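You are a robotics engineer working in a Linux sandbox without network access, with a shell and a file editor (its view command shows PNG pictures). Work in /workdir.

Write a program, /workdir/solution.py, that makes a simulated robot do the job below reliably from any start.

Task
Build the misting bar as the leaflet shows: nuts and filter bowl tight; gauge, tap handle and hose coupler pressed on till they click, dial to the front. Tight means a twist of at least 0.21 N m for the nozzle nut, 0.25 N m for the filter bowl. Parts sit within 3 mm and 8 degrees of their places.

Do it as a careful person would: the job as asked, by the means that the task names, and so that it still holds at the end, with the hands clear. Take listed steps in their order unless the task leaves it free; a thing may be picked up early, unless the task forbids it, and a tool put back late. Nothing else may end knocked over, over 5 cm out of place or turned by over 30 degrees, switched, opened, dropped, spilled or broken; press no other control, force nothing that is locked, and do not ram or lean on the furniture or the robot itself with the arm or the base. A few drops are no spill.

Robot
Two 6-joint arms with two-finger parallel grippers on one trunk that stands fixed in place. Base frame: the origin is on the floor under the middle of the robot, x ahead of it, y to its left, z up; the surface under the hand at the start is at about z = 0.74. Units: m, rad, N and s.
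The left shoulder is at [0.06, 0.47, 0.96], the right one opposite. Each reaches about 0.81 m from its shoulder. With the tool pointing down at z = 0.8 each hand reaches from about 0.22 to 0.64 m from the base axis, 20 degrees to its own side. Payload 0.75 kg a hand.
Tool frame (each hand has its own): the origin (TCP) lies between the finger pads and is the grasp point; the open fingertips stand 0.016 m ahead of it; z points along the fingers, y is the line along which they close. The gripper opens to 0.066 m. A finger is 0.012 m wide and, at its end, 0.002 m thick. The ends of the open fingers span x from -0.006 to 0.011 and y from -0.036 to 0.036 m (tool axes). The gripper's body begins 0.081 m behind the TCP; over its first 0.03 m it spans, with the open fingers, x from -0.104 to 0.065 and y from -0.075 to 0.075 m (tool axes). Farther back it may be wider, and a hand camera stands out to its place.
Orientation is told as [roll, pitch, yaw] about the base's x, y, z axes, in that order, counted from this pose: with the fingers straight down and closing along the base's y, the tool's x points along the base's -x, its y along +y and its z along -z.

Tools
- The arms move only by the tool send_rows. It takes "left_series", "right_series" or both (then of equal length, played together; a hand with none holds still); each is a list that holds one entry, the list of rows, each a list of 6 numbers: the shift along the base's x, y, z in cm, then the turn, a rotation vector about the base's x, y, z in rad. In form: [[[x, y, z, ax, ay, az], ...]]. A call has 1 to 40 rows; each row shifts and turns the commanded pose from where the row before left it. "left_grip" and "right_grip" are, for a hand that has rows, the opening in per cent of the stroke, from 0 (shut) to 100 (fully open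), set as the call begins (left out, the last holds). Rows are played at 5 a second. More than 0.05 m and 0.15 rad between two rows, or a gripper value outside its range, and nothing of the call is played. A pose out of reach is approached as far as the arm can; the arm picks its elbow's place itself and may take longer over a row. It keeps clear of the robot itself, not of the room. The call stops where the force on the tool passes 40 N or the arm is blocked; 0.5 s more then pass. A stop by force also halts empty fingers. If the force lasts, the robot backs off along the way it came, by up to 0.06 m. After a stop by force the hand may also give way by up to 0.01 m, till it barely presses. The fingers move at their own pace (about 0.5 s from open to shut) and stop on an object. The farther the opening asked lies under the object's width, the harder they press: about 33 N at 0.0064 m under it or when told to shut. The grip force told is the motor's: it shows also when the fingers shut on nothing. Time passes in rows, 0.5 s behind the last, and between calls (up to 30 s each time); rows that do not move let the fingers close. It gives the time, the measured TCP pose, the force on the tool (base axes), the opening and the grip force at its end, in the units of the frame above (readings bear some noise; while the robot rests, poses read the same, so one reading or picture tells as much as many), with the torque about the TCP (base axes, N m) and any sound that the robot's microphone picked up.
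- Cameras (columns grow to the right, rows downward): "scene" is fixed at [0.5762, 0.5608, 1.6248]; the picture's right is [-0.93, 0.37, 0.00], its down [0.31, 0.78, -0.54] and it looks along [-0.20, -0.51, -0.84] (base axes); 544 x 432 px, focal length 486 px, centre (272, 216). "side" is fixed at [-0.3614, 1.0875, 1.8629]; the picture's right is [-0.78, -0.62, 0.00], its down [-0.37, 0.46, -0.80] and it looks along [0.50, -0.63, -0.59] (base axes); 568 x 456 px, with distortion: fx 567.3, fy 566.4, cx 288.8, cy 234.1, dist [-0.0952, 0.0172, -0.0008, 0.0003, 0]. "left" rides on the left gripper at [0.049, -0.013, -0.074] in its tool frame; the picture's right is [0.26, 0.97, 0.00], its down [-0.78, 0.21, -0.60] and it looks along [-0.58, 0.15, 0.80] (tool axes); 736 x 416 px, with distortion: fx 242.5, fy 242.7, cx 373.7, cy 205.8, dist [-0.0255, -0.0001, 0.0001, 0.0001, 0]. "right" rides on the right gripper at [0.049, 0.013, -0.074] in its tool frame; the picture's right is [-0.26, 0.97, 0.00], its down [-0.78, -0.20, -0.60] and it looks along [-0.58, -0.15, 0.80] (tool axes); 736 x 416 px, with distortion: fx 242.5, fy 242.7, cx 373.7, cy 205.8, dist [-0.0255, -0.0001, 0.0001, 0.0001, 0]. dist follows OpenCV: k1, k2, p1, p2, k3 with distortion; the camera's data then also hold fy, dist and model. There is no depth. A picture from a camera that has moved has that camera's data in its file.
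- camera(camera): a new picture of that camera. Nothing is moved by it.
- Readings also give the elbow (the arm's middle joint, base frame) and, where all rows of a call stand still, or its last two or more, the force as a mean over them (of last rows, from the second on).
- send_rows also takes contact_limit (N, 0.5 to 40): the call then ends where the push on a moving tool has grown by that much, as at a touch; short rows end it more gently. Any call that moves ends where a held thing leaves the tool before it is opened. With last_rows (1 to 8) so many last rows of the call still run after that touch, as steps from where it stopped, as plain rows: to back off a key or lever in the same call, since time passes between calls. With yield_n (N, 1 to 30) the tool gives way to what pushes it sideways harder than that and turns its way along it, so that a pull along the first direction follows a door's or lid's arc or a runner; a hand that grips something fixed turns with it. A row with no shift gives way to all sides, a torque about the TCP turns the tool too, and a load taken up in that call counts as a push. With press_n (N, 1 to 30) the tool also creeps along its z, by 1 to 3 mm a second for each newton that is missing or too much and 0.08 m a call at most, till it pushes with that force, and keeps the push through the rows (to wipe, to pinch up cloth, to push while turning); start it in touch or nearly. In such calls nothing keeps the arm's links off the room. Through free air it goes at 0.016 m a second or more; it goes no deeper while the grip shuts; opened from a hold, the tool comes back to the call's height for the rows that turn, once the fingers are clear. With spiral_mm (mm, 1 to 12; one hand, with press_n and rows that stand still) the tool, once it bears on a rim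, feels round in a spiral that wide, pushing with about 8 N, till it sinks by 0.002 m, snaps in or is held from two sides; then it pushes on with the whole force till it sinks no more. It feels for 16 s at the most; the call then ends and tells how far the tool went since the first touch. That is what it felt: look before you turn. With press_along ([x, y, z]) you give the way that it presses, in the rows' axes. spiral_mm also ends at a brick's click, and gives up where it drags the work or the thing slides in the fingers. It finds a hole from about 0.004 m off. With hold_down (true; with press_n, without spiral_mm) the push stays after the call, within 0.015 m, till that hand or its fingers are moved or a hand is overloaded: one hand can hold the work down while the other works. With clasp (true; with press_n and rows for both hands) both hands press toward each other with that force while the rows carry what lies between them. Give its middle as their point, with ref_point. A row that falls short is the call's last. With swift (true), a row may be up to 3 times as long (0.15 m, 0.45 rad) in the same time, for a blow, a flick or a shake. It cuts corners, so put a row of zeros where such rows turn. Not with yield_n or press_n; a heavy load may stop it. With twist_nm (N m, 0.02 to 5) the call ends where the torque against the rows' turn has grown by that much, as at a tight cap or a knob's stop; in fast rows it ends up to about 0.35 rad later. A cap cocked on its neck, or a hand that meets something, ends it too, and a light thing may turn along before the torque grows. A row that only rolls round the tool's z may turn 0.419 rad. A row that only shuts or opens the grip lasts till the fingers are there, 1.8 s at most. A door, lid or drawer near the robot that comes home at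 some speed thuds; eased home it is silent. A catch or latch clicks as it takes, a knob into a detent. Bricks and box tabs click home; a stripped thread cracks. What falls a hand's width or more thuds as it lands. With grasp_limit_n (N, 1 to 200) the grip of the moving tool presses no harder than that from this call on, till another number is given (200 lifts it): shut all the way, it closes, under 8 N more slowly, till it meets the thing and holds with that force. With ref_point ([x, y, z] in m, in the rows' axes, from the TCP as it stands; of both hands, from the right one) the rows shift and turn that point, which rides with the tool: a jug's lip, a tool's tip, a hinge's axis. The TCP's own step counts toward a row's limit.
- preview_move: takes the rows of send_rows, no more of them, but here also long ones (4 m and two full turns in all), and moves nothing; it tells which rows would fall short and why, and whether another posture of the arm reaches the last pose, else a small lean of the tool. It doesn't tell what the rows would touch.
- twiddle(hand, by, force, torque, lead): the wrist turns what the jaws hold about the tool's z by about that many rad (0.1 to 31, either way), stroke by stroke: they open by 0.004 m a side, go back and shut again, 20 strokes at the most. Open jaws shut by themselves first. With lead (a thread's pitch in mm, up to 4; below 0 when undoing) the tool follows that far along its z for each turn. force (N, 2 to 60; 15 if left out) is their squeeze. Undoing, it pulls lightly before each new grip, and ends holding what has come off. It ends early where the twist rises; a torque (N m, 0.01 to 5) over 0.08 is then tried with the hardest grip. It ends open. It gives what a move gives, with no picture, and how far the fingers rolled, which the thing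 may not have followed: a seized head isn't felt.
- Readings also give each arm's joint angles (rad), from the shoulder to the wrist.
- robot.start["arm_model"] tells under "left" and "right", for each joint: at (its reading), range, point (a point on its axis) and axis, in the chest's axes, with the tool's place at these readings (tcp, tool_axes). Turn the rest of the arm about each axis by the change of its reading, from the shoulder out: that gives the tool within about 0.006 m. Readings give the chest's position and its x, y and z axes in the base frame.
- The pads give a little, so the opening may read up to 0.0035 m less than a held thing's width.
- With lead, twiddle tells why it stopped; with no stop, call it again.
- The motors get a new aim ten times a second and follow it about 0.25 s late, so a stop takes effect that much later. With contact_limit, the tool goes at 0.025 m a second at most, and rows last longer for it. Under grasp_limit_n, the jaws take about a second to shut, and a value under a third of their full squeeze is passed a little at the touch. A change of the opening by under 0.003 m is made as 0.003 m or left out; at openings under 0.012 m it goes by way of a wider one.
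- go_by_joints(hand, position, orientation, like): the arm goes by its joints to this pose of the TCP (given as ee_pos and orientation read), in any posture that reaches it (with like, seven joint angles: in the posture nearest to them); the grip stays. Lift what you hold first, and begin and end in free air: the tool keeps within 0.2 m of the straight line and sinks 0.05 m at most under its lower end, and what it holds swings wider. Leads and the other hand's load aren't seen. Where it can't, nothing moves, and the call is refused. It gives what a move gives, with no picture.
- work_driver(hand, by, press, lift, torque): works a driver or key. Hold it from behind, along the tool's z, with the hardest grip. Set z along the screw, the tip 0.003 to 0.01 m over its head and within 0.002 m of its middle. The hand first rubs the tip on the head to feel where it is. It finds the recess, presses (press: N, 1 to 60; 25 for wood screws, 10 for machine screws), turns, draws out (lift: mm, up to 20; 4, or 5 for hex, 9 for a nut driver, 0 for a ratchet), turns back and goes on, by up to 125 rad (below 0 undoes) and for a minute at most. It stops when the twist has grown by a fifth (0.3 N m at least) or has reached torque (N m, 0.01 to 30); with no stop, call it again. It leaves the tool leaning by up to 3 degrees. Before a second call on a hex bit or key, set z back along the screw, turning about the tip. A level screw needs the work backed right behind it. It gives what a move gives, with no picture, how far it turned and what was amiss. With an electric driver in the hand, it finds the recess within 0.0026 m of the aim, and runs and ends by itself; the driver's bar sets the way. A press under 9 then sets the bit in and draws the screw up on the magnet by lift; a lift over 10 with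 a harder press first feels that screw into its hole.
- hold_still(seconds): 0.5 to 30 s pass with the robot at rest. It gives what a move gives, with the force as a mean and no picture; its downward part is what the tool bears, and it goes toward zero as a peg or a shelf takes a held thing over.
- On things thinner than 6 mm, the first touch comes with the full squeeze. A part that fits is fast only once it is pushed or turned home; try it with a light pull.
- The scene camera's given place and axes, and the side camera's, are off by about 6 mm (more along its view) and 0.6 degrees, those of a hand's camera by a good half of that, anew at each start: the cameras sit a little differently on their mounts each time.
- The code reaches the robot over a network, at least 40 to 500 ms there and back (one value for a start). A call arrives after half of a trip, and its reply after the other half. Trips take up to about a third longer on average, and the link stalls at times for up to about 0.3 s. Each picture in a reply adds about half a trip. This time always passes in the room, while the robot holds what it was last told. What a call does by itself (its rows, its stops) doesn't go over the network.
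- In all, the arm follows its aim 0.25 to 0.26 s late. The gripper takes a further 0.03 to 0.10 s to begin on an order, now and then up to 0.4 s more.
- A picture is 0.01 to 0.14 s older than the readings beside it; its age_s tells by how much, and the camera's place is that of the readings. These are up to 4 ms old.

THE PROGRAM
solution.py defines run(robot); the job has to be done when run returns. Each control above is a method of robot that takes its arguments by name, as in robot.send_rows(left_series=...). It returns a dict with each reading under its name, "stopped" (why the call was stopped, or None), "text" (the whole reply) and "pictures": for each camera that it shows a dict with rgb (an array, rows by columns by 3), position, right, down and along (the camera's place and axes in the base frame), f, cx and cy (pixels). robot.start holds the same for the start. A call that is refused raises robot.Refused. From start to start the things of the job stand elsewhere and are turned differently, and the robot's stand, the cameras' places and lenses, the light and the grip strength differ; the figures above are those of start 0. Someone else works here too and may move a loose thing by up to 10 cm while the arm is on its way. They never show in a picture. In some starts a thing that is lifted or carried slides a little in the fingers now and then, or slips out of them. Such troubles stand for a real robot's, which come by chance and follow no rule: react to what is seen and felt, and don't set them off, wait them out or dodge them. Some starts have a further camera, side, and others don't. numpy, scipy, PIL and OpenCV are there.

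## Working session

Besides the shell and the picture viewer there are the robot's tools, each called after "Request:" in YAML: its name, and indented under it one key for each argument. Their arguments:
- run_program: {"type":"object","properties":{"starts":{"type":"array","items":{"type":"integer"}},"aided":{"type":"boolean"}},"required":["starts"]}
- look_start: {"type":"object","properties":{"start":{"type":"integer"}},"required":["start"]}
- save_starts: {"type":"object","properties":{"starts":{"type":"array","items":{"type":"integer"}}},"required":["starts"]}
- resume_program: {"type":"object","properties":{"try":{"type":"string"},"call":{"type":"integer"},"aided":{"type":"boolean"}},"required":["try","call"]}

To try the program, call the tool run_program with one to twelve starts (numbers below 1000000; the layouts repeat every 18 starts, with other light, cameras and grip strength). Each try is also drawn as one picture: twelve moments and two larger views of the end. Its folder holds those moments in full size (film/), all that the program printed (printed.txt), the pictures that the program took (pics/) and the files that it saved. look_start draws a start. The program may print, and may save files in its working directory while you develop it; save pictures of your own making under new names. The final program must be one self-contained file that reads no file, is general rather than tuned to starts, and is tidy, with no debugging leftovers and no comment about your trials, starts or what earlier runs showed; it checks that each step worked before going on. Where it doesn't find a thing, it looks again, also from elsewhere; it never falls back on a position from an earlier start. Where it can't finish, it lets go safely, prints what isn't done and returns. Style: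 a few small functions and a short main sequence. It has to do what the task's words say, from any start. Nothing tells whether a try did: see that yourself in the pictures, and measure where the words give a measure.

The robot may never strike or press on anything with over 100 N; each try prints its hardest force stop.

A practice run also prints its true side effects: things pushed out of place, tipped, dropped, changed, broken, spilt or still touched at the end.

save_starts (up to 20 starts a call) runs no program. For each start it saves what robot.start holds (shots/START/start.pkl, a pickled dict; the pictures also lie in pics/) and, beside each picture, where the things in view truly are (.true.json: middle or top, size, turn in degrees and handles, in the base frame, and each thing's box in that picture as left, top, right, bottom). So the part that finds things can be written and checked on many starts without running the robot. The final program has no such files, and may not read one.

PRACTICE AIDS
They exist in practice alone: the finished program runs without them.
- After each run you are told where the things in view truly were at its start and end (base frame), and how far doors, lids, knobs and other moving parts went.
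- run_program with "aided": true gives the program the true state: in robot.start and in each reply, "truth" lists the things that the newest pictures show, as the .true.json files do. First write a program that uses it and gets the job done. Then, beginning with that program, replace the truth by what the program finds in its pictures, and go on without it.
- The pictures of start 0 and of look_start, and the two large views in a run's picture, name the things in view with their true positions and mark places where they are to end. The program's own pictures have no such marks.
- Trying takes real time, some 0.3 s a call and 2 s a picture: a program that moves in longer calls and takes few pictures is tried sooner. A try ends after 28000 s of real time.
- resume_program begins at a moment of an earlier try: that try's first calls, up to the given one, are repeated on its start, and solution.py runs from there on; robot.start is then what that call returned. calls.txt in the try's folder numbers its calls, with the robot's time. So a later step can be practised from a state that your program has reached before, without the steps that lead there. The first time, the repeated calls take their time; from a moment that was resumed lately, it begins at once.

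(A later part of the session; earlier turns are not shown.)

```bash
cd /workdir; cat src/g_plan.py src/h_bench.py
```

```text
# ---------------------------------------------------------------- choosing grasps

def clearance(M, opening, obstacles):
    """How far the hand keeps from the obstacles; its bulk counts as nearer than the fingertips."""
    tips = np.concatenate(both_fingers(FINGER_TIP, opening))
    bulk = np.concatenate(both_fingers(FINGER_ROOT, opening) + [PALM])
    return min(obstacles.distance(apply(M, tips), 6 * MM), obstacles.distance(apply(M, bulk), 12 * MM) - 6 * MM)


def hand_cost(arm, M, opening, obstacles, way, width=None, limit=np.inf):
    """The cost of the hand's coming to a pose from `way` off it and closing to a width; past a limit only in part."""
    cost = arm.strain(M) + 1.5 * angle(M[:3, 2], -UP) ** 2
    if cost < limit:
        cost += 0.5 * arm.strain(shifted(M, way))
    if cost < limit:
        stages = [(shifted(M, t * way), opening) for t in (0, 0.5, 1)] + [(M, width)] * (width is not None)
        room = min(clearance(*stage, obstacles) for stage in stages)
        cost += ((6 * MM - room) / (3.5 * MM)) ** 2 if room > 0.3 * MM else np.inf
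    return cost


def best_spin(arm, kind, M, grasp, obstacles, taking):
    """The cost of taking a part from a pose, or of putting it there, and that pose in its best spin."""
    best = np.inf, M
    for spun in M @ kind.spins:
        P = spun @ grasp.G
        if P[2, 2] < -0.4 and abs(P[2, 1]) < 0.3:
            P, way = (P, -0.04 * P[:3, 2]) if taking else (shifted(P, UP * 3 * MM), 0.04 * UP)
            cost = hand_cost(arm, P, grasp.opening, obstacles, way, grasp.width, best[0]) + 20 * P[2, 1] ** 2
            best = (cost, spun) if cost < best[0] else best
    return best


def usable(arms, kind, M, obstacles, taking, among=None):
    """For each arm and grasp that will do at a pose of the part, the cost and the pose in its best spin."""
    pairs = among if among is not None else [(arm, grasp) for arm in arms for grasp in kind.grasps]
    costs = {(arm, grasp): best_spin(arm, kind, M, grasp, obstacles, taking) for arm, grasp in pairs}
    return {pair: entry for pair, entry in costs.items() if entry[0] < np.inf}


def cheapest(takes, puts):
    """The cheapest (cost, arm, grasp, pose from, pose to) that both ends allow."""
    return min([(takes[pair][0] + puts[pair][0] + pair[1].price, *pair, takes[pair][1], puts[pair][1])
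                for pair in takes if pair in puts], key=lambda move: move[0], default=(np.inf,))


def resting_places(kind, obstacles):
    """Poses in which a part may be set down: on free spots of the mat's front, or in its holder."""
    things, places = Shape(obstacles.solids[2:]), []
    for middle in 0.15, 0, -0.15:
        spots = [np.array([x, middle + y, 0]) for x in (-0.16, -0.11) for y in (0, -0.04, 0.04)]
        room, spot = max(((things.distance(spot[None], 0.075), spot) for spot in spots), key=lambda entry: entry[0])
        if room > kind.extent + 0.02:
            places += [pose(R, spot + UP * height - R @ kind.middle) for R, height in kind.stands]
    return places + kind.holders


def with_detours(arms, kind, puts, obstacles):
    """The puts, and those onto resting places from which one of them leads on, at the cost of the whole way."""
    better = dict(puts)
    for M in resting_places(kind, obstacles):
        onward = cheapest(usable(arms, kind, settled(kind, M), obstacles, True, puts), puts)[0] + 2
        for pair, (cost, spun) in usable(arms, kind, M, obstacles, False).items() if onward < 15 else ():
            if cost + onward < better.get(pair, (np.inf,))[0]:
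                better[pair] = cost + onward, spun
    return better


def low_way(arm, load, M, obstacles, margin=0.016):
    """Tool poses that take a load (points in the tool frame) to M, low and along the manifold's front."""
    def lowest(P):
        height = CRUISE
        for z in np.arange(CRUISE, CARRY - (load @ P[2, :3]).min(), -6 * MM):
            at = arm.within_reach(shifted(P, UP * (z - P[2, 3])))
            if obstacles.distance(apply(at, body), margin) < margin or arm.strain(at) == np.inf:
                break
            height = z
        return height

    body = np.concatenate(both_fingers(np.r_[FINGER_TIP, FINGER_ROOT], arm.width) + [PALM, load])
    front = shifted(M, [min(LANE - M[0, 3], 0), 0, 0])
    front = front if arm.strain(front) < np.inf else M
    way = arm.across(arm.pose, front, 0.02) + arm.across(front, M, 0.02)[1:]
    heights = maximum_filter1d([lowest(P) for P in way], 3)
    log('   way', len(way), front is not M, fmt([z + (load @ P[2, :3]).min() for P, z in zip(way, heights)], n=0))  # DEV
    return [arm.within_reach(shifted(P, UP * (z - P[2, 3]))) for P, z in zip(way, heights)] + [M]


def handiest(arms, poses, opening, obstacles):
    """The arm and the pose, of (price, pose) pairs, in which a hand best comes down on something."""
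    options = [(price + hand_cost(arm, P, opening, obstacles, 0.03 * UP) + 0.3 * arm.parked, arm, P)
               for arm in arms for price, P in poses]
    cost, arm, P = min(options, key=lambda option: option[0])
    if cost == np.inf:
        raise Setback('no hand gets at the part')
    return arm, P


def pushes(arms, part, obstacles):
    """The ways to push a part over the ground, each as (price of where it gets, fingertips' start, their way)."""
    things, hull = Shape(obstacles.solids[2:]), apply(part.pose, part.kind.hull)
    least, point = min(things.distance(hull), 0) - MM, np.r_[part.middle[:2], hull[:, 2].min() + 9 * MM]
    for heading in np.arange(16) * np.pi / 8:
        way, length = rz(heading)[:, 0], 0
        while length < 0.045 and things.distance(hull + (length + 8 * MM) * way) > least:
            length += 4 * MM
        takes = usable(arms, part.kind, shifted(part.pose, length * way), obstacles, True)
        price = min([cost for cost, _ in takes.values()] + [30]) - 200 * length
        for gap in (7 * MM, 13 * MM) if length else ():
            yield price, point - way * (((point - hull) @ way).max() + gap), way * (gap + length)


def best_push(arms, part, obstacles):
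    """The cost, the arm, its first pose and its way for pushing a part to where a grasp gets at it."""
    around, best = obstacles + part.kind.shape.at(part.pose), (np.inf,)
    for price, start, way in pushes(arms, part, obstacles):
        for arm, lean, yaw in product(arms, both_ways(LEANS[:4]), np.arange(12) * np.pi / 6):
            P = pinching(start, lean, yaw)
            cost = price + hand_cost(arm, P, 0, around, 0.03 * UP, limit=best[0] - price)
            if cost < best[0]:
                best = min(best, (cost + hand_cost(arm, P, 0, obstacles, way), arm, P, way), key=lambda push: push[0])
    return best


def strokes(arms, centre, opening, obstacles):
    """The arm, lean and range of yaws that turn a thing about its upright axis in the longest strokes."""
    options, yaws = [], np.arange(-2 * np.pi, 2 * np.pi, np.pi / 30)
    for arm in arms:
        for lean in both_ways(LEANS[:7]):
            poses = [pinching(centre, lean, yaw) for yaw in yaws[:60]]
            fit = [hand_cost(arm, P, opening, obstacles, 0.02 * UP) - 1.5 * lean ** 2 < 3 for P in poses] * 2
            joints, first = [arm.calibration.joints(P) for P in poses] * 2, 0
            for k in range(len(yaws)):
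                if not fit[k] or not fit[k - 1] or np.abs(joints[k] - joints[k - 1]).max() > 0.6:
                    first = k
                elif yaws[k] - yaws[first] < 4.9:
                    options.append((np.log(yaws[k] - yaws[first] + 0.01) - 1.2 * abs(lean) - 0.2 * arm.parked,
                                    arm, lean, yaws[k], yaws[first]))
    if not options:
        raise Setback('no arm can turn the part')
    return max(options, key=lambda option: option[0])[1:]


# ---------------------------------------------------------------- what is known of the bench

class Part:
    def __init__(self, kind, M):
        self.kind, self.pose, self.fitted = kind, kind.levelled(M), False

    @property
    def middle(self):
        return apply(self.pose, self.kind.middle)

    def is_at(self, kind, M):
        return kind is self.kind and norm(offset(M, self.pose)[:3]) < 0.01 and kind.turn_between(M, self.pose) < 0.3

    def covers(self, points):
        return norm(points.mean(0) - self.middle) < 0.012 or self.kind.shape.at(self.pose).distance(points) < 0


def grounded(kind, M):
    """The pose let down, or raised, onto the open mat or table if it is nearly on it."""
    X = apply(M, kind.hull)
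    gap = (X[:, 2] - ground(X)).min()
    bare = FIXTURES.cast(apply(M, kind.middle) + UP, -UP[None])[0][0] < 2
    return shifted(M, -UP * gap * (bare and abs(gap) < 4 * MM))


def settled(kind, M):
    """The pose into which a part falls when it is let go on its foot's edge."""
    return grounded(kind, pose(rot(np.cross(M[:3, 2], UP)) @ M[:3, :3], M[:3, 3])) if M[2, 2] > 0.9 else M


class Bench:
    """The two arms, the manifold's pose and the parts that have been found."""

    def __init__(self, robot):
        self.arms = [Arm(robot, hand) for hand in SIDE]
        self.bar, self.bands, self.parts, self.tried, self.in_doubt = np.eye(4), [WHITE] * 4, [], [], None

    def manifold(self, motion=np.eye(4)):
        return manifold(self.bands).at(motion @ self.bar)

    def things(self, but=None):
        shapes = [part.kind.shape.at(part.pose) for part in self.parts if part is not but]
        return Shape(joined(shape.solids for shape in shapes)) if shapes else None

    def scene(self, but=None):
        return FIXTURES + self.manifold() + self.things(but)

    def loose(self, kind):
        return [part for part in self.parts if part.kind is kind and not part.fitted]

    def use(self, arm):
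        """Gets the other arm out of this one's way."""
        for other in self.arms:
            if other is not arm:
                other.park()

    def slide(self, motion):
        """Moves the manifold, which is loose on the mat, with all that is on it."""
        self.bar = motion @ self.bar
        for part in self.parts:
            part.pose = motion @ part.pose if part.fitted else part.pose

    def match(self, view, centre, start):
        """A slide of the manifold, fitted to a view from a start, and the share and number of its edges then met."""
        self.slide(start)
        others = FIXTURES + self.things()
        motion, _, share, met = align([view], lambda v, m: v.edges(self.manifold(m), others), apply(start, centre),
                                      SLIDING, (16, 10, 6, 4, 3, 3))
        self.slide(inv(start))
        return motion @ start, share, met

    def track(self, view, centre):
        """Slides the manifold to where a view shows it; tells whether the view agrees with it then."""
        motion, share, met = self.match(view, centre, np.eye(4))
        if share < 0.35 and met > 130 * share:
            starts = rough_slides(view, view.edges(self.manifold(), FIXTURES + self.things()), centre)
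            motion, share, met = max([(motion, share, met)] + [self.match(view, centre, start) for start in starts],
                                     key=lambda fit: fit[1] * fit[2])
            log('   regain', fmt(apply(motion, centre) - centre), '%.2f' % share, met)  # DEV
        if share > 0.45 and met > 60:
            self.slide(motion)
        self.seen = share, met  # DEV
        return share > 0.3 or met <= 130 * share

    def look(self, arm):
        """A new view from a hand; the manifold's pose and the arm's calibration follow it."""
        view = arm.view(arm.picture(), arm.read, arm.width)
        centre = apply(self.bar, [0, np.clip(arm.pose[1, 3], -0.2, 0.2), 0.03])
        found = self.track(view, centre)
        arm.calibration.place(view, arm.read, FIXTURES + self.manifold(), self.things())
        note_look(self, arm, view, *self.seen)  # DEV
        if not found and norm(arm.pose[:3, 3] - centre) < 0.1:
            raise Setback('the manifold is not where it was seen')
        return view

    def survey(self, arm):
        """Calibrates an arm and its camera on five views of its side of the bench."""
        side, shots = SIDE[arm.hand], []
        self.use(arm)
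        for x, y, heading, tilt in ((-.05, .12, -.5, -.15), (-.12, .33, .6, -.1), (.03, .35, -.6, .1),
                                    (-.06, .42, -1.3, 0), (-.06, .3, 1.4, 0)):
            arm.travel(arm.viewpoint(np.array([x, y * side, 0]), heading, tilt), opening=STROKE)
            shots.append((arm.picture(), arm.read, arm.width))
            if not arm.calibration.sightings:
                arm.calibration.place(arm.view(*shots[-1]), arm.read, self.scene())
        arm.calibration = Calibration(arm.hand)
        arm.calibration.mount = find_mount([View(shot[0], None) for shot in shots], arm.width, MOUNT[arm.hand])
        views = {}
        for k, shot in 2 * list(enumerate(shots)):
            view = arm.view(*shot)
            if k not in views and arm.calibration.place(view, shot[1], self.scene()):
                views[k] = view
        log('survey', arm.hand, fmt([v.share for v in views.values()], 1, 2), np.degrees(arm.calibration.x[:6]).round(1))  # DEV
        if len(views) < 3:
            raise Setback(f'the {arm.hand} camera does not make out the bench')
        return list(views.values())

    def read_band(self, y, views):
        """The colour of an outlet's band, which tells the nozzle that goes there."""
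        def likeness(rgb):
            band = Shape(turned(rgb, (39.1, 27.8), (46.1, 27.8), at=(0, y, 0))).at(self.bar)
            return sum(Patch(v, centre, 0.02, self.scene()).compare(band)[1] for v in seeing(views, centre))

        centre = apply(self.bar, np.array([0, y, 42.6]) * MM)
        for aside in (0.06, 0.08, 0), (0, -0.1, 0), (-0.07, 0.07, 0), (0, 0, 0):
            if max(map(likeness, NOZZLES)) > 25:
                return max(NOZZLES, key=likeness)
            views = self.inspect(centre + aside)
        raise Setback("an outlet's band is not to be seen")

    def spot(self, kinds, views):
        """Takes the parts of these kinds that the views show, and that are not known yet, onto the list."""
        scene = self.scene()
        found = [(merit * UNLIKELY ** sum(old.is_at(kind, M) for old in self.tried), kind, M)
                 for wanted in kinds for merit, kind, M in detect(wanted, views, scene, bool(self.tried))]
        for _, kind, M in sorted(found, key=lambda entry: -entry[0]):
            core = apply(M, (kind.hull + kind.middle) / 2)
            if self.manifold().distance(core) > -2 * MM and not any(part.covers(core) for part in self.parts):
                self.parts.append(Part(kind, grounded(kind, M)))
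                log('found', kind.name, round(_), show(self.parts[-1].pose))  # DEV

    def inspect(self, place):
        """Two views of a place on the bench, from different sides."""
        arm, views = self.arms[int(place[1] < 0)], []
        self.use(arm)
        for heading in -0.7, 0.5:
            poses = [arm.viewpoint(place, heading, tilt) for tilt in (0.05, -0.2, 0.3)]
            arm.travel(next((M for M in poses if arm.strain(M) < np.inf), poses[0]), opening=STROKE)
            views.append(self.look(arm))
        return views

    def search(self, kind, near, count=1):
        """Looks all over the table, from a place outward, till so many loose parts of a kind are known."""
        places = [np.array([x, y, 0]) for y in (0.4, 0.14, -0.14, -0.4) for x in (-0.14, 0.06)]
        for place in sorted(places, key=lambda place: norm(place - near)):
            if len(self.loose(kind)) < count:
                self.spot([kind], self.inspect(place))

    def check(self, part, views, prior, spans=(8, 6, 4, 3, 2)):
        """Fits a part to the views; returns its pose, the share of its edges that shows if its colours do, and how
        many pixels it explains."""
        kind, scene = part.kind, nearby(self.scene(part), part.middle)
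        radius = 1.2 * kind.extent
        light = np.mean([Patch(v, part.middle, radius, scene).light(kind.shape.at(part.pose)) for v in views])
        M, share = refine(kind, part.pose, views, scene, prior, spans, light)
        shape = kind.shape.lit(light).at(M)
        gain, good, covered = sum(Patch(v, apply(M, kind.middle), radius, scene).compare(shape) for v in views)
        note_fit(part, M, views[-1], scene, share, gain / (covered + 5), good / (covered + 5))  # DEV
        better, alike = gain / (covered + 5), good / (covered + 5)
        return M, share * (share > max(0.3 - better / 2, 0.12) and alike > 0.35 and better > -0.2), gain
```

```bash
cd /workdir; cat src/i_job.py
```

```text
# ---------------------------------------------------------------- handling parts

class Seat:
    """Where a part belongs on the manifold and what makes it fast. Heights are those of its foot (mm): where it
    can first touch, where it is let go, where it then rests and where it ends."""

    def __init__(self, kind, y, heights, fasten=None, play=1):
        self.kind, self.y, self.fasten, self.play = kind, y * MM, fasten, play
        self.part, self.blocked = None, False
        self.mouth, self.release, self.rest, self.home = np.array(heights) * MM

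    def at(self, bench, height):
        return bench.bar @ pose(p=(0, self.y, height))


def grip(arm, part, grasp):
    arm.grip(0)
    if not max(grasp.width - 5 * MM, 1.5 * MM) < arm.width < grasp.width + 7 * MM:
        raise Setback(f'the {part.kind.name} was missed')


def take(bench, arm, part, grasp):
    """Grips a part after two closer looks at it, and lifts it; returns the tool's pose on it."""
    kind, P = part.kind, part.pose @ grasp.G
    tilt = max(kind.wobble, 0.025)
    turns = [tilt, tilt, 0.15 if kind.symmetry or abs(part.pose[2, 2]) < 0.95 else 1e-3]
    bench.use(arm)
    arm.travel(shifted(P, -0.045 * P[:3, 2]), opening=grasp.opening)
    for back in 0.02, 0.008:
        M, shown, _ = bench.check(part, [bench.look(arm)], spread([3 * MM, 3 * MM, 0.5 * MM], turns))
        if not shown or norm(apply(M, kind.middle) - part.middle) > 8 * MM:
            raise Setback(f'the {kind.name} is not where it was seen')
        part.pose = grounded(kind, M)
        P = part.pose @ grasp.G
        arm.settle(shifted(P, -back * P[:3, 2]), tries=3)
    arm.move(P, rest=1)
    grip(arm, part, grasp)
    arm.taken_at, G = arm.pose, inv(part.pose) @ arm.pose
    arm.move(shifted(arm.pose, UP * 0.012), arm.within_reach(shifted(arm.pose, UP * 0.035)))
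    return G @ pose(p=(0, -apply(inv(grasp.G) @ G, PINCH)[1], 0))


def in_hand(bench, arm, part, G):
    """Looks at the held part, which may have slid or turned between the fingers; returns the tool's pose on it."""
    def fitted(prior, x=0, z=0, turn=0):
        part.pose = tool @ twist(np.array([x, 0, z, 0, turn, 0]), PINCH) @ inv(G)
        M, shown, gain = bench.check(part, [view], axes @ prior @ axes.T)
        slip = inv(tool) @ M @ G
        doubt = 15 * norm(apply(slip, PINCH) - PINCH) + 0.5 * norm(rotvec(slip[:3, :3])) + 0.07 * (prior is loose)
        return shown > 0, shown + gain / 400 - doubt, shown, M

    part.pose, wobble = arm.pose @ inv(G), part.kind.wobble
    view = bench.look(arm)
    tool = view.C @ inv(arm.calibration.mount)
    axes, loose = np.kron(np.eye(2), tool[:3, :3]), spread([3 * MM, 0.7 * MM, 3 * MM], [2 * wobble, 0.2, 2 * wobble])
    fits = [fitted(spread([1.5 * MM, 0.7 * MM, 1.5 * MM], wobble)), fitted(loose)]
    if max(fit[2] for fit in fits) < 0.35:
        shifts = 0, -5 * MM, 5 * MM
        fits += [fitted(loose, *start) for start in product(shifts, shifts, (0, -0.4, 0.4))]
    _, _, shown, part.pose = max(fits, key=lambda fit: fit[:2])
    if not shown:
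        raise Setback(f'the {part.kind.name} does not show in the hand as it was taken')
    log('   in hand', '%.2f' % shown, len(fits), fmt(offset(inv(inv(part.pose) @ tool), inv(G))))  # DEV
    note_fit(part, part.pose, view, nearby(bench.scene(part), part.middle), shown, 0, 0)  # DEV
    return inv(part.pose) @ tool


def let_go(arm, part, G, opening):
    part.pose, arm.taken_at = arm.pose @ inv(G), None
    arm.grip(opening)
    arm.rise(max(0.03, part.middle[2] + part.kind.height / 2 - arm.pose[2, 3] + 0.025))


def respun(bench, arm, part, G, grasp, M):
    """The tool's pose on the held part, taken in the spin in which the arm can best put it at M."""
    held = Grasp(G, grasp.width / MM, (grasp.opening - grasp.width) / MM, 0)
    cost, spun = best_spin(arm, part.kind, M, held, bench.scene(part) + BEHIND, False)
    if cost == np.inf:
        raise Setback(f'the {part.kind.name} has turned in the hand')
    return inv(M) @ spun @ G


def lower(bench, arm, part, G, grasp, place, depth):
    """Lowers the held part to the pose place(), feeling for an opening so far above it, and lets it go."""
    def over(height):
        return shifted(place() @ G, UP * (depth + height))

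    arm.move(*low_way(arm, apply(inv(G), part.kind.hull), over(0.012), bench.scene(part) + BEHIND), rest=1)
    for attempt in range(12):
        arm.settle(over(0.008), tries=2)
        G, before = in_hand(bench, arm, part, G), G
        if arm.strain(over(-depth)) == np.inf or norm(offset(G, before)[3:]) > 0.2:
            G = respun(bench, arm, part, G, grasp, place())
            arm.travel(over(0.012))
            continue
        top = shifted(over(3 * MM), rz(2.4 * attempt) @ [0.6 * MM * np.sqrt(max(attempt - 1, 0)), 0, 0])
        arm.settle(top, 0.7 * MM)
        left = arm.sink(top, depth + 3 * MM)
        log('   sunk, left', fmt(left))  # DEV
        if left < 3 * MM:
            return let_go(arm, part, G, grasp.opening)
        arm.move(top)
    raise Setback(f'the {part.kind.name} does not go in')


def set_down(bench, arm, part, G, grasp, M):
    """Stands or lays the held part on the mat or in its holder, to take it anew."""
    kind = part.kind
    in_holder = any(norm(M[:3, 3] - holder[:3, 3]) < MM for holder in kind.holders)
    lower(bench, arm, part, G, grasp, lambda: M, 12.5 * MM if in_holder else 2 * MM)
    part.pose = settled(kind, part.pose)
    seen, shown, _ = bench.check(part, [bench.look(arm)], spread([3 * MM, 3 * MM, 1 * MM], 0.04))
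    if not shown or kind.turn_between(seen, settled(kind, M)) > 0.25:
        raise Setback(f'the {kind.name} did not stay as it was set down')
    part.pose = kind.levelled(grounded(kind, seen))


def sighted(bench, seat, part, views, play):
    """Looks for a part about its seat and moves it there if it shows; tells whether it sits within the play."""
    kind, fits = part.kind, []
    prior = spread(np.array([0.7, 0.7, 4]) * MM * play, [0.04 * play, 0.04 * play, 0.15 if kind.symmetry else 1e-3])
    spun = min(kind.spins, key=lambda spin: norm(offset(bench.bar @ spin, part.pose)[3:]))
    last = part.pose
    for height in {seat.rest, seat.home}:
        part.pose = seat.at(bench, height) @ spun
        fits.append(bench.check(part, views, prior, (8 + 2 * play, 7, 4, 3, 2)))
    M, shown, _ = max(fits, key=lambda entry: entry[1])
    due = seat.at(bench, np.clip(M[2, 3], seat.home, seat.rest)) @ spun
    d = offset(M, due)
    centred = norm(d[:2]) < (1.8 + 0.7 * play) * MM
    sits = shown and centred and abs(d[2]) < 3 * MM * play and kind.turn_between(M, due) < 0.1 * play
    part.pose, part.fitted = M if shown else last, bool(sits)
    seat.part = part if sits else None
    log('   sighted', '%.2f' % shown, sits, fmt(d), 'z', fmt(M[2, 3]))  # DEV
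    return shown


def confirm(bench, seat, part, arm, play=1):
    """Makes sure that a part sits in its seat, in doubt by looking again from elsewhere."""
    sighted(bench, seat, part, [bench.look(arm)], play)
    if not seat.part:
        log('SECOND LOOK')  # DEV
        sighted(bench, seat, part, bench.inspect(seat.at(bench, seat.rest)[:3, 3]), play)
    if not seat.part:
        raise Setback(f'the {part.kind.name} does not sit in its place')


def choose(bench, seat):
    """The loose part that is easiest to bring, and the first move on its cheapest way to the seat."""
    kind, goal, options = seat.kind, seat.at(bench, seat.release), []
    for part in bench.loose(kind):
        obstacles = bench.scene(part) + BEHIND
        takes = usable(bench.arms, kind, part.pose, obstacles, True)
        options.append((part, obstacles, takes, usable(bench.arms, kind, goal, obstacles, False, takes)))
    part, obstacles, takes, puts = min(options, key=lambda option: (cheapest(*option[2:])[0], -len(option[2])))
    if takes and cheapest(takes, puts)[0] > 8:
        puts = with_detours(bench.arms, kind, usable(bench.arms, kind, goal, obstacles, False), obstacles)
    if takes and cheapest(takes, puts)[0] > 14:
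        puts = with_detours(bench.arms, kind, puts, obstacles)
    return part, cheapest(takes, puts)


def shove(bench, blocked):
    """Pushes a part that no grasp gets at, or else a loose neighbour of it, into the open with the shut fingertips."""
    crowd = [part for part in bench.parts if not part.fitted and norm(part.middle - blocked.middle) < 0.07]
    for part in sorted(crowd, key=lambda part: norm(part.middle - blocked.middle)):
        cost, *push = best_push(bench.arms, part, bench.scene(part) + BEHIND)
        if cost < np.inf:
            break
    else:
        raise Setback(f'the {blocked.kind.name} cannot be reached')
    bench.in_doubt, (arm, P, way) = part, push
    log('push', part.kind.name, 'cost %.1f' % cost, arm.hand, show(P), fmt(way))  # DEV
    bench.use(arm)
    arm.travel(shifted(P, UP * 0.045), opening=0)
    bench.look(arm)
    arm.settle(shifted(P, UP * 0.028))
    arm.settle(P, tries=2)
    arm.move(*between(P, shifted(P, way), 5 * MM, 1), rest=1)
    arm.move(shifted(P, way / 2), shifted(P, UP * 0.03))
    part.pose = shifted(part.pose, way / 2)


def bring(bench, seat):
    """Brings a part to its seat, or sets it down on the way; one that is still blocked at a second look is pushed."""
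    bench.search(seat.kind, np.array([0, np.sign(seat.y), 0]))
    if not bench.loose(seat.kind):
        raise Setback(f'no {seat.kind.name} is to be seen')
    part, move = choose(bench, seat)
    bench.in_doubt = part
    if move[0] == np.inf:
        if seat.blocked:
            shove(bench, part)
        seat.blocked = True
        raise Setback(f'no grasp gets at the {part.kind.name}')
    arm, grasp, part.pose, target = move[1:]
    spin = inv(seat.at(bench, seat.release)) @ target
    direct = norm(spin[:3, 3]) < MM
    log(part.kind.name, 'direct' if direct else 'detour', arm.hand, 'cost %.1f' % move[0], 'lean %.0f' % np.degrees(angle(grasp.G[:3, 2], -UP)), 'w', fmt(grasp.width), show(part.pose), '->', show(target))  # DEV
    grasp.price += 1
    bench.tried.append(Part(part.kind, part.pose))
    G = take(bench, arm, part, grasp)
    for either in bench.arms:
        either.clicked = False
    if direct:
        lower(bench, arm, part, G, grasp, lambda: seat.at(bench, seat.release) @ spin, seat.mouth - seat.release)
        confirm(bench, seat, part, arm, seat.play)
    else:
        set_down(bench, arm, part, G, grasp, target)
    grasp.price -= 1


# ---------------------------------------------------------------- making parts fast

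class Turning:
    """The strokes in which a hand turns a part about its upright axis, from the yaw `first` down to `last`."""

    def __init__(self, bench, seat):
        self.bench, self.seat, self.grasp = bench, seat, seat.kind.grasps[0]
        self.foot, self.pull = np.clip(seat.part.pose[2, 3], seat.home, seat.rest), np.zeros(3)
        self.arm, self.lean, self.first, self.last = strokes(
            bench.arms, self.centre(), self.grasp.opening, bench.scene(seat.part) + BEHIND)
        log('screw', self.arm.hand, 'lean %.0f' % np.degrees(self.lean), 'yaws %.2f %.2f' % (self.first, self.last))  # DEV

    def centre(self):
        return self.seat.at(self.bench, self.foot + apply(self.grasp.G, PINCH)[2])[:3, 3]

    def at(self, yaw):
        return pinching(self.centre(), self.lean, yaw)

    def arc(self, start, end, step=0.12, aside=0):
        yaws = np.linspace(start, end, int(abs(end - start) / step) + 2)[1:]
        return [shifted(self.at(yaw), aside * (self.first - yaw) / (self.first - self.last)) for yaw in yaws]

    def take_hold(self):
        self.bench.look(self.arm)
        self.arm.settle(self.at(self.first), tries=4)
        grip(self.arm, self.seat.part, self.grasp)
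        self.arm.move(self.at(self.first), push=8)

    def run_down(self):
        """A whole stroke; tells whether it ended early as the twist rose."""
        return not self.arm.attempt(*self.arc(self.first, self.last, aside=self.pull), push=8, twist_nm=0.14, rest=2)

    def tighten(self, enough):
        """Turns on in small steps till the twist reads enough or the fingers slip; returns the greatest twist."""
        peak = 0
        for M in self.arc(self.first, max(self.last, self.first - 1.1), 0.08):
            self.arm.move(M, push=8, rest=2)
            peak = max(peak, self.arm.torque[2])
            if peak > enough + 0.3 * abs(self.lean):
                break
        return peak

    def release(self):
        """Opens the hand and notes how far the part has sunk and the manifold been dragged; returns the yaw."""
        turn = (self.first - np.arctan2(-self.arm.pose[0, 1], self.arm.pose[1, 1]) + 0.3) % (2 * np.pi) - 0.3
        drag = -self.arm.error(self.at(self.first - turn))[:3] * [1, 1, 0]
        log('   turned %.2f' % turn, '%.2f' % self.arm.torque[2], 'drag', fmt(drag[:2]), 'pull', fmt(self.pull[:2]))  # DEV
        self.pull = np.clip(self.pull - 0.7 * drag, -8 * MM, 8 * MM)
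        self.bench.slide(pose(p=0.7 * drag))
        self.foot = max(self.foot - turn / np.pi * MM, self.seat.home)
        self.seat.part.pose = self.seat.at(self.bench, self.foot)
        self.arm.grip(self.grasp.opening)
        return self.first - turn


def screw(bench, seat, tight):
    """Turns a nut or the bowl home in strokes, and on to well over the twist that counts as tight."""
    part, turning, on_seat, is_tight = seat.part, Turning(bench, seat), False, False
    arm, first = turning.arm, turning.first
    bench.use(arm)
    arm.travel(shifted(turning.at(first), UP * 0.03), opening=turning.grasp.opening)
    arm.settle(shifted(turning.at(first), UP * 0.012), tries=2)
    for _ in range(int(26 / (first - turning.last)) + 3):
        turning.take_hold()
        is_tight = on_seat and turning.tighten(1.9 * tight) > tight + 0.06
        on_seat = not on_seat and turning.run_down()
        yaw = turning.release()
        if is_tight:
            break
        arm.move(turning.at(yaw), *turning.arc(yaw, first), rest=1)
    arm.rise(0.03)
    confirm(bench, seat, part, arm)
    if not is_tight or part.pose[2, 3] > seat.home + 2.5 * MM:
        raise Setback(f'the {part.kind.name} is not tight')


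def tamp(bench, seat):
    """Centres a ring that hangs on the filter head and pushes it down, a fingertip on its high and its low side."""
    part = seat.part
    for _ in range(4):
        centre, slope = seat.at(bench, seat.home + 9 * MM)[:3, 3], part.pose[:2, 2]
        if part.pose[2, 3] < seat.home + 4 * MM and norm(slope) < 0.1:
            return
        poses = [pinching(centre, lean, yaw) for lean in LEANS[:5] for yaw in np.arange(24) * np.pi / 12]
        prices = [20 * abs(P[1::-1, 1] * [1, -1] @ slope) for P in poses]
        arm, P = handiest(bench.arms, list(zip(prices, poses)), STROKE, BEHIND)
        above = shifted(P, UP * 0.017)
        bench.use(arm)
        arm.travel(shifted(P, UP * 0.028), opening=STROKE)
        arm.settle(shifted(P, -UP * 1.5 * MM), 0.7 * MM)
        arm.grip(51.5 * MM)
        arm.grip(58 * MM)
        arm.move(above)
        arm.grip(45 * MM)
        arm.settle(above, 0.7 * MM)
        arm.sink(above, 0.017)
        arm.move(P, push=10, rest=3)
        arm.move(shifted(P, UP * 0.015), shifted(P, UP * 0.045), rest=1)
        confirm(bench, seat, part, arm, seat.play)
    raise Setback('the ring is not down')


def press(bench, seat):
    """Pushes a part home with the shut fingertips till it clicks."""
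    part, poses = seat.part, []
    if any(arm.clicked for arm in bench.arms):
        return
    for lean in both_ways(LEANS[:6]):
        corner = np.array([4.8 * np.clip(lean / 0.2, -1, 1), 0, 4]) * MM
        for yaw in np.arange(12) * np.pi / 6:
            P = pinching(seat.at(bench, seat.rest + part.kind.height)[:3, 3], lean, yaw)
            poses.append((abs(lean), shifted(P, -P[:3, :3] @ corner)))
    arm, P = handiest(bench.arms, poses, 0, bench.scene(part) + BEHIND)
    bench.use(arm)
    arm.travel(shifted(P, UP * 0.02))
    arm.grip(0)
    arm.settle(shifted(P, UP * 6 * MM))
    arm.sink(shifted(P, UP * 6 * MM), 6 * MM)
    for push in range(10, 50, 5):
        if arm.clicked or arm.force[2] > 33 or not arm.attempt(P, push=push, rest=3):
            break
    arm.move(shifted(P, UP * 0.004), shifted(P, UP * 0.02))
    arm.grip(0.04)
    confirm(bench, seat, part, arm)
    if not arm.clicked:
        raise Setback(f'the {part.kind.name} has not clicked')


# ---------------------------------------------------------------- the job

def free_hand(arm):
    """Puts what the hand still holds back where it was taken, and lifts the hand clear."""
    arm.move(rest=3)
    if arm.taken_at is not None and arm.width > 1.5 * MM:
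        above = arm.within_reach(shifted(arm.taken_at, UP * 0.05))
        arm.travel(above)
        arm.sink(above, 0.05)
    arm.taken_at = None
    arm.grip(arm.width + 0.012 * (arm.width > 1.5 * MM))
    arm.rise(0.045)


def recover(bench, seat):
    """Frees the hands after a setback and looks for the part that it concerned: in its seat, else round about."""
    part, place = bench.in_doubt, bench.in_doubt.middle
    for arm in bench.arms:
        if arm.taken_at is not None:
            place = arm.pose[:3, 3] if arm.width < 1.5 * MM or arm.reply['stopped'] else arm.taken_at[:3, 3]
        if not arm.parked:
            free_hand(arm)
    views = bench.inspect(place * [1, 1, 0])
    near_seat = seeing(views, seat.at(bench, seat.rest)[:3, 3])
    if not (near_seat and sighted(bench, seat, part, near_seat, seat.play)):
        seat.part = None
        bench.parts.remove(part)
        bench.spot([part.kind], views)
    bench.in_doubt = seat.part


def fit(bench, seat):
    """Works on a part; tells whether it is then in its seat and fast."""
    if bench.in_doubt:
        recover(bench, seat)
    if not seat.part:
        bring(bench, seat)
    if seat.part and seat.fasten:
        seat.fasten(bench, seat)
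    bench.in_doubt = None
    return seat.part is not None


def persist(action, tries):
    """Repeats an action through setbacks till it gives a result; None if it does not."""
    for _ in range(tries):
        try:
            result = action()
            if result:
                return result
        except Setback as trouble:
            print(trouble)
            setback(trouble)  # DEV


def leaflet(bands):
    """The leaflet's steps in their order."""
    return ([Seat(STRAINER, y, (59.4, 42, 39.9, 39.9)) for y in OUTLET_Y]
            + [Seat(NOZZLES[band], y, (68.2, 62.6, 62.1, 62.1)) for y, band in zip(OUTLET_Y, bands)]
            + [Seat(NUT, y, (87.2, 55.5, 55.5, 50.8), partial(screw, tight=0.21)) for y in OUTLET_Y]
            + [Seat(RING, FILTER_Y, (64.5, 64.3, 56, 46), tamp, play=4),
               Seat(SCREEN, FILTER_Y, (59.2, 46.8, 46.3, 46.3)),
               Seat(BOWL, FILTER_Y, (99.5, 57.5, 57.5, 51.5), partial(screw, tight=0.25)),
               Seat(GAUGE, GAUGE_Y, (54.6, 44, 44, 42.1), press),
               Seat(HANDLE, TAP_Y, (57.1, 50.5, 50.5, 47.8), press),
               Seat(COUPLER, SPIGOT_Y, (62.4, 46, 46, 44.3), press)])


def prepare(bench):
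    """Calibrates both arms, reads the bands and finds the loose parts; returns the steps."""
    views = bench.survey(bench.arms[1]) + bench.survey(bench.arms[0])
    [dump('survey', v, share=v.share) for v in views]  # DEV
    bench.bands = [bench.read_band(y, views) for y in OUTLET_Y]
    steps = leaflet(bench.bands)
    needed = Counter(seat.kind for seat in steps)
    for _ in range(2):
        bench.spot(needed, views)
    for kind, seat in {seat.kind: seat for seat in steps}.items():
        bench.search(kind, np.array([0, np.sign(seat.y), 0]), needed[kind])
    return steps


def finish(bench):
    """Gets both hands empty and clear."""
    for arm in bench.arms:
        if not arm.parked:
            free_hand(arm)
            arm.park()
    return True


def run(robot):
    bench = Bench(robot)
    steps = persist(partial(prepare, bench), 3)
    while steps and persist(partial(fit, bench, steps[0]), 14):
        steps.pop(0)
    persist(partial(finish, bench), 3)
    if steps == []:
        print('The misting bar is built.')
    else:
        print('Not done: ' + (', '.join(seat.kind.name for seat in steps) if steps else 'the whole job'))
```

```bash
cd /workdir; cat src/f_move.py src/d_arm.py; cat tmp/q7.py
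```

```text
# ---------------------------------------------------------------- moving an arm

REACH = 0.596
PLAY, PLAY_BY_LOAD = np.array([2.2, 2.2, 6.5, 2.3, 2.8, 1.8]) * 1e-3, np.array([0, 0.028, 0, 0, 0, 0])
SAG = np.array([0, 0.044, 0.025, 0.03, 0.03, 0])
STIFFNESS = np.array([350., 480., 300., 150., 150., 8.])
CRUISE, CARRY, LANE = 0.17, 0.035, -0.08  # heights of an empty hand and of a load, and the x at which loads pass
TRUNK_FRONT, TRUNK_TOP = 0.165, 1.0


class Setback(Exception):
    """A move or a check did not come off; the step is begun again."""


def reading(reply, hand):
    roll, pitch, yaw = reply[hand + '_orientation']
    return pose(rz(yaw) @ ry(pitch) @ rx(roll) @ DOWN, reply[hand + '_ee_pos'])


def give(hand, q):
    """How far each joint sags from its aim, and how far it trails it through friction."""
    M, points, axes = forward(hand, q)
    masses = np.array([points[2], points[3], points[3] + 0.1 * M[:3, 2]])
    shares = np.array([[0, 0, 0], [.25, .25, .5], [0, .35, .65], [0, 0, 1], [0, 0, 1], [0, 0, 0]])
    load = (np.cross(shares @ masses - points, -UP) * axes).sum(1)
    return SAG * load, PLAY + PLAY_BY_LOAD * np.abs(load)


def bearing(hand, q):
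    """How far each joint's aim must lead for the fingertips to push straight down with one newton."""
    M, points, axes = forward(hand, q)
    return -np.cross(axes, apply(M, PINCH) - points)[:, 2] / STIFFNESS


def between(A, B, step, turn):
    """Evenly spaced poses after A up to B."""
    d = offset(B, A)
    n = int(max(norm(d[:3]) / step, norm(d[3:]) / turn)) + 1
    return [twist(d * k / n, A[:3, 3]) @ A for k in range(1, n + 1)]


class Arm:
    """One arm with its gripper and camera. Poses given to it are true poses on the bench."""

    def __init__(self, robot, hand):
        self.robot, self.hand, self.calibration = robot, hand, Calibration(hand)
        self.clicked, self.parked, self.taken_at = False, False, None
        self.cast = colour_cast(robot.start['pictures'][hand]['rgb'])
        self.note(robot.start)
        self.start_afresh()
        self.aim = pose(DOWN, self.aim[:3, 3])

    def note(self, reply):
        self.reply, self.read = reply, reading(reply, self.hand)
        self.width = reply[self.hand + '_grip_width']
        self.force = np.array(reply.get(self.hand + '_mean force', reply[self.hand + '_contact_force']))
        self.torque = np.array(reply[self.hand + '_ft_torque'])
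        self.clicked |= any(sound in str(reply.get('heard')) for sound in ('snap', 'click'))

    def start_afresh(self):
        """Takes the commanded pose to be the one that holds the hand where it is."""
        self.due, self.doubt = inverse(self.hand, self.read), 3.
        self.goal = self.read  # DEV
        self.aim = forward(self.hand, self.due - give(self.hand, self.due)[0])[0]

    @property
    def pose(self):
        return self.calibration.true(self.read)

    def wrist(self, M):
        """The wrist's place from the shoulder, in the bench's axes."""
        return M[:3, 3] - HAND * M[:3, 2] - apply(self.calibration.frames()[0], shoulder(self.hand))

    def strain(self, M):
        """How awkward a tool pose is for the arm; infinite where it cannot take it."""
        q, reach = self.calibration.joints(M), norm(self.wrist(M))
        room = np.minimum(q - JOINT_LOW, JOINT_HIGH - q).min()
        if reach > REACH or room < 0:
            return np.inf
        body = apply(inv(self.calibration.frames()[0]) @ M, PALM)
        if ((body[:, 0] < TRUNK_FRONT) & (body[:, 2] < TRUNK_TOP)).any():
            return np.inf
        return (max(reach - 0.56, 0) / 0.03) ** 2 + (max(0.3 - room, 0) / 0.2) ** 2 + 0.3 * q[3] ** 2 + 0.05 * q[5] ** 2

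    def within_reach(self, M):
        """The pose, drawn level toward the shoulder as far as needed."""
        w = self.wrist(M)
        most = np.sqrt(max(REACH ** 2 - w[2] ** 2, 0.01))
        return shifted(M, np.r_[w[:2] * min(most / norm(w[:2]) - 1, 0), 0])

    def rows_to(self, target, last, push):
        """Rows to a pose as the robot reads it, allowing for the joints' sag and friction."""
        start, rows = forward(self.hand, self.due)[0], []
        self.goal = target  # DEV
        way = [start] + between(start, target, 0.035, 0.125)
        if last and norm(offset(way[-1], way[-2])[:3]) > 12 * MM:
            way[-1:-1] = [twist(offset(way[-1], way[-2]) * t, way[-2][:3, 3]) @ way[-2] for t in (0.55, 0.85)]
        for M in way[1:]:
            q = inverse(self.hand, M)
            (sag, play), lead = give(self.hand, q), push * bearing(self.hand, q)
            self.due, trail = q, np.clip((q - self.due + 0.4 * lead) / (0.15 * play), -1, 1)
            aim = forward(self.hand, q - sag + trail * play + lead)[0]
            for step in between(self.aim, aim, 0.049, 0.148):
                d = offset(step, self.aim).round(4)
                self.aim = twist(d, self.aim[:3, 3]) @ self.aim
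                rows.append([float(v) for v in np.r_[(d[:3] * 100).round(2), d[3:]]])
        return rows

    def trim(self):
        """Makes later aims allow for what the hand has just missed its pose by."""
        self.doubt = 3 if 'out of reach' in self.reply['text'] else self.doubt + 0.08
        gain = self.doubt / (self.doubt + 1)
        self.doubt *= 1 - gain
        self.aim = twist(gain * offset(self.read, forward(self.hand, self.due)[0]), self.aim[:3, 3]) @ self.aim

    def attempt(self, *poses, opening=None, rest=0, push=0, **options):
        """Goes through the poses, pushing down with so many newtons; tells whether it was not stopped."""
        self.due, self.parked = inverse(self.hand, self.read), False
        rows = joined(self.rows_to(self.calibration.read(M), M is poses[-1], push) for M in poses) + [[0.] * 6] * rest
        if opening is not None:
            options[self.hand + '_grip'] = float(np.clip(opening / STROKE * 100, 0, 100))
        for first in range(0, len(rows), 40):
            try:
                self.note(self.robot.send_rows(**{self.hand + '_series': [rows[first:first + 40]]}, **options))
            except self.robot.Refused as refusal:
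                self.start_afresh()
                raise Setback(f'a move of the {self.hand} arm was refused: {refusal}')
            trace(self, len(rows), push)  # DEV
            if self.reply['stopped'] or 'now the measured one' in self.reply['text']:
                self.start_afresh()
                return False
        if poses and not push and self.force[2] < 4:
            self.trim()
        return True

    def move(self, *poses, **options):
        if not self.attempt(*poses, **options):
            raise Setback(f"the {self.hand} arm was stopped: {self.reply['stopped']}")

    def error(self, M, point=PINCH):
        now = self.pose
        return np.r_[apply(M, point) - apply(now, point), rotvec(M[:3, :3] @ now[:3, :3].T)]

    def settle(self, M, within=1.2 * MM, tries=4):
        """Goes to a pose in free air, again and again till the hand is there."""
        for _ in range(tries):
            self.move(M)
            d = self.error(M)
            if (norm(d[:3] * [1, 1, 0.4]) < within and norm(d[3:]) < 0.02) or self.force[2] > 9:
                break
        if norm(d[:3] * [1, 1, 0.6]) > 6 * MM:
            raise Setback(f'the {self.hand} hand does not get to its place')

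    def sink(self, M, depth, step=3 * MM):
        """Goes down from a pose in steps till the hand meets something; returns the way that is left."""
        lowest = apply(M, PINCH)[2] - depth
        for down in np.r_[np.linspace(0, depth, int(depth / step) + 2)[1:], depth + MM, depth + 2 * MM]:
            self.move(shifted(M, -UP * down), rest=2)
            lag = -self.error(shifted(M, -UP * down))[2]
            if self.force[2] > 7 or lag > 6 * MM or (self.force[2] > 4 and lag > 1.5 * MM):
                break
            if apply(self.pose, PINCH)[2] < lowest + 0.9 * MM:
                break
        return apply(self.pose, PINCH)[2] - lowest

    def rise(self, height):
        self.move(self.within_reach(shifted(self.pose, UP * height)), rest=1)

    def across(self, A, B, step=0.03):
        """Poses on the straight line from A to B, turning as the joints do between the two."""
        q0, q1 = (self.calibration.joints(P) for P in (A, B))
        n = int(max(norm(B[:3, 3] - A[:3, 3]) / step, np.abs(q1 - q0).max() / 0.1)) + 2
        return [self.within_reach(pose(self.calibration.true(forward(self.hand, q0 + t * (q1 - q0))[0])[:3, :3],
                                       (1 - t) * A[:3, 3] + t * B[:3, 3])) for t in np.linspace(0, 1, n)]

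    def travel(self, M, **options):
        """Goes up, across and down to a pose."""
        ends = [self.within_reach(shifted(P, UP * max(CRUISE - P[2, 3], 0))) for P in (self.pose, M)]
        self.move(*self.across(*ends), M, rest=1, **options)

    def park(self):
        if not self.parked:
            self.travel(self.calibration.true(pose(DOWN, [0.31, 0.55 * SIDE[self.hand], 1.03])), opening=STROKE)
            self.parked = True

    def grip(self, opening):
        self.move(opening=opening, rest=2)

    def picture(self):
        picture = self.robot.camera(camera=self.hand)['pictures'][self.hand]
        return dict(picture, rgb=picture['rgb'] / self.cast)

    def view(self, picture, read, opening):
        """A picture of the hand's camera as a view from where the calibration puts it."""
        view = View(picture, self.calibration.camera(read)[0])
        view.hide_fingers(self.calibration.mount, opening)
        return view

    def viewpoint(self, point, heading, tilt):
        """The tool pose that has a point in clear view, from a heading and with a forward tilt."""
        R = rz(heading * SIDE[self.hand]) @ ry(-tilt) @ DOWN
        sight = unit(np.array([-0.24, 0.08 * SIDE[self.hand], 0.96]))
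        return self.within_reach(pose(R, point - R @ (sight * 0.27 + self.calibration.mount[:3, 3])))


# ---------------------------------------------------------------- an arm: calibration and motion

BENCH_GUESS = pose(p=(0.495, -0.03, 0.748))  # the middle of the range in which the bench is searched for
ERROR_SD = np.r_[.02, .02, .02, .05, .05, .07, .08, .1, .005, .012, .012, .12, [.5 * MM] * 3, [.003] * 3]
LOOK_NOISE = np.linalg.inv(spread(0.35 * MM, 0.0015))


def screws(points, axes, at):
    """The twists at a point that turns about these axes give."""
    return np.c_[np.cross(axes, at - points), axes].T


class Calibration:
    """Joint offsets, the bench's place and the tool's offset, fitted to where the camera saw itself."""

    def __init__(self, hand):
        self.hand, self.mount = hand, MOUNT[hand]
        self.x, self.covariance, self.sightings = np.zeros(18), np.diag(ERROR_SD ** 2), []

    def frames(self):
        return twist(self.x[6:12], np.zeros(3)) @ inv(BENCH_GUESS), twist(self.x[12:], np.zeros(3))

    def true(self, read):
        """The tool's true pose on the bench for a pose as the robot reads it."""
        base, tool = self.frames()
        return base @ forward(self.hand, inverse(self.hand, read) + self.x[:6])[0] @ tool

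    def joints(self, M):
        """The joint readings at which the tool truly has the pose M."""
        base, tool = self.frames()
        return inverse(self.hand, inv(base) @ M @ inv(tool)) - self.x[:6]

    def read(self, M):
        return forward(self.hand, self.joints(M))[0]

    def camera(self, read):
        """The camera's pose and its derivatives by the calibration's numbers."""
        base, tool = self.frames()
        M, points, axes = forward(self.hand, inverse(self.hand, read) + self.x[:6])
        M = base @ M @ tool
        C, still = M @ self.mount, np.zeros((3, 3))
        return C, np.c_[screws(apply(base, points), axes @ base[:3, :3].T, C[:3, 3]),
                        np.r_[np.eye(3), still], screws(self.x[6:9], np.eye(3), C[:3, 3]),
                        np.r_[M[:3, :3], still], screws(M[:3, 3], M[:3, :3].T, C[:3, 3])]

    def learn(self, read, C, information):
        self.sightings.append((read, C, np.linalg.inv(np.linalg.inv(information + np.eye(6)) + LOOK_NOISE)))
        for _ in range(5 if len(self.sightings) < 6 else 1):
            H, g = np.diag(ERROR_SD ** -2), -self.x / ERROR_SD ** 2
            for read, C, W in self.sightings:
                expected, A = self.camera(read)
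                r = offset(C, expected)
                W = W / (1 + r @ W @ r / 40 * (len(self.sightings) >= 6))
                H, g = H + A.T @ W @ A, g + A.T @ W @ r
            self.covariance = np.linalg.inv(H)
            self.x = self.x + self.covariance @ g

    def place(self, view, read, shape, others=None):
        """Sets the view's camera pose from the bench in its picture and learns from it; tells whether it could."""
        def fitted(start, prior, spans, least):
            view.C = start
            motion, information, share, met = align(
                [view], lambda v, m: v.edges(shape.at(m), others and others.at(m)), start[:3, 3], prior, spans)
            return share * (met > least), inv(motion) @ start, information

        expected, A = self.camera(read)
        doubt = 2 * A @ self.covariance @ A.T + 2 * LOOK_NOISE
        blur = np.sqrt(np.trace(doubt[:3, :3]) / 0.2 ** 2 + np.trace(doubt[3:, 3:])) * view.lens['f']
        spans, least = ((20, 14, 9, 5, 3, 3), 150) if blur > 5 else ((5, 3, 3), 40)
        fits = [fitted(expected, np.linalg.inv(doubt), spans, least)]
        if blur > 10 and fits[0][0] < 0.65:
            fits += [fitted(start, spread(0.02, 0.06), spans, least) for start in find_bench(view, shape)]
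        share, C, information = max(fits, key=lambda fit: fit[0])
        view.C = C if share > 0.5 else expected
        view.share, view.blur = share, blur  # DEV
        if share > 0.5:
            self.learn(read, C, information)
        return share > 0.5
import sys; sys.path.insert(0,'/workdir/dev')
from off import *
def P(x,y,z,tilt,d): return pose(rz(np.radians(d))@ry(np.radians(tilt)),np.array([x,y,z])*MM)
def setup(name,k,kind,M,near):
    b=restored(name,k); seat=leaflet(b.bands)[k]
    b.parts.remove(min([p for p in b.parts if p.kind is kind],key=lambda p:norm(p.middle[:2]-near))); part=Part(kind,M); b.parts.append(part)
    core.DEV['hidden']=[p for p in b.parts if p is not part]
    return b,seat,part,b.scene(part)+BEHIND
def lean(g): return round(np.degrees(np.arctan2(g.G[0,2],-g.G[2,2])))
if __name__=='__main__':
  STRAINER.grasps+=pinches((0,0,7),11.9,price=2)
  for a in (('039_1031',0,STRAINER,P(-30,314,28.4,180,0),[0.015,0.393]),('039_1009',2,STRAINER,P(27.6,250.5,5.5,78,17),[0.1,0.326])):
    b,seat,part,obs=setup(*a); t=time.time(); kind=part.kind
    takes=usable(b.arms,kind,part.pose,obs,True)
    print(len(takes),[(a.hand[0],lean(g),round(g.width*1e3),round(c[0],1)) for (a,g),c in takes.items()][:12],'t %.1f'%(time.time()-t),flush=True)
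    places=resting_places(kind,obs); print(len(places),{tuple((apply(M,kind.middle)[:2]*1e3).round()) for M in places})
```

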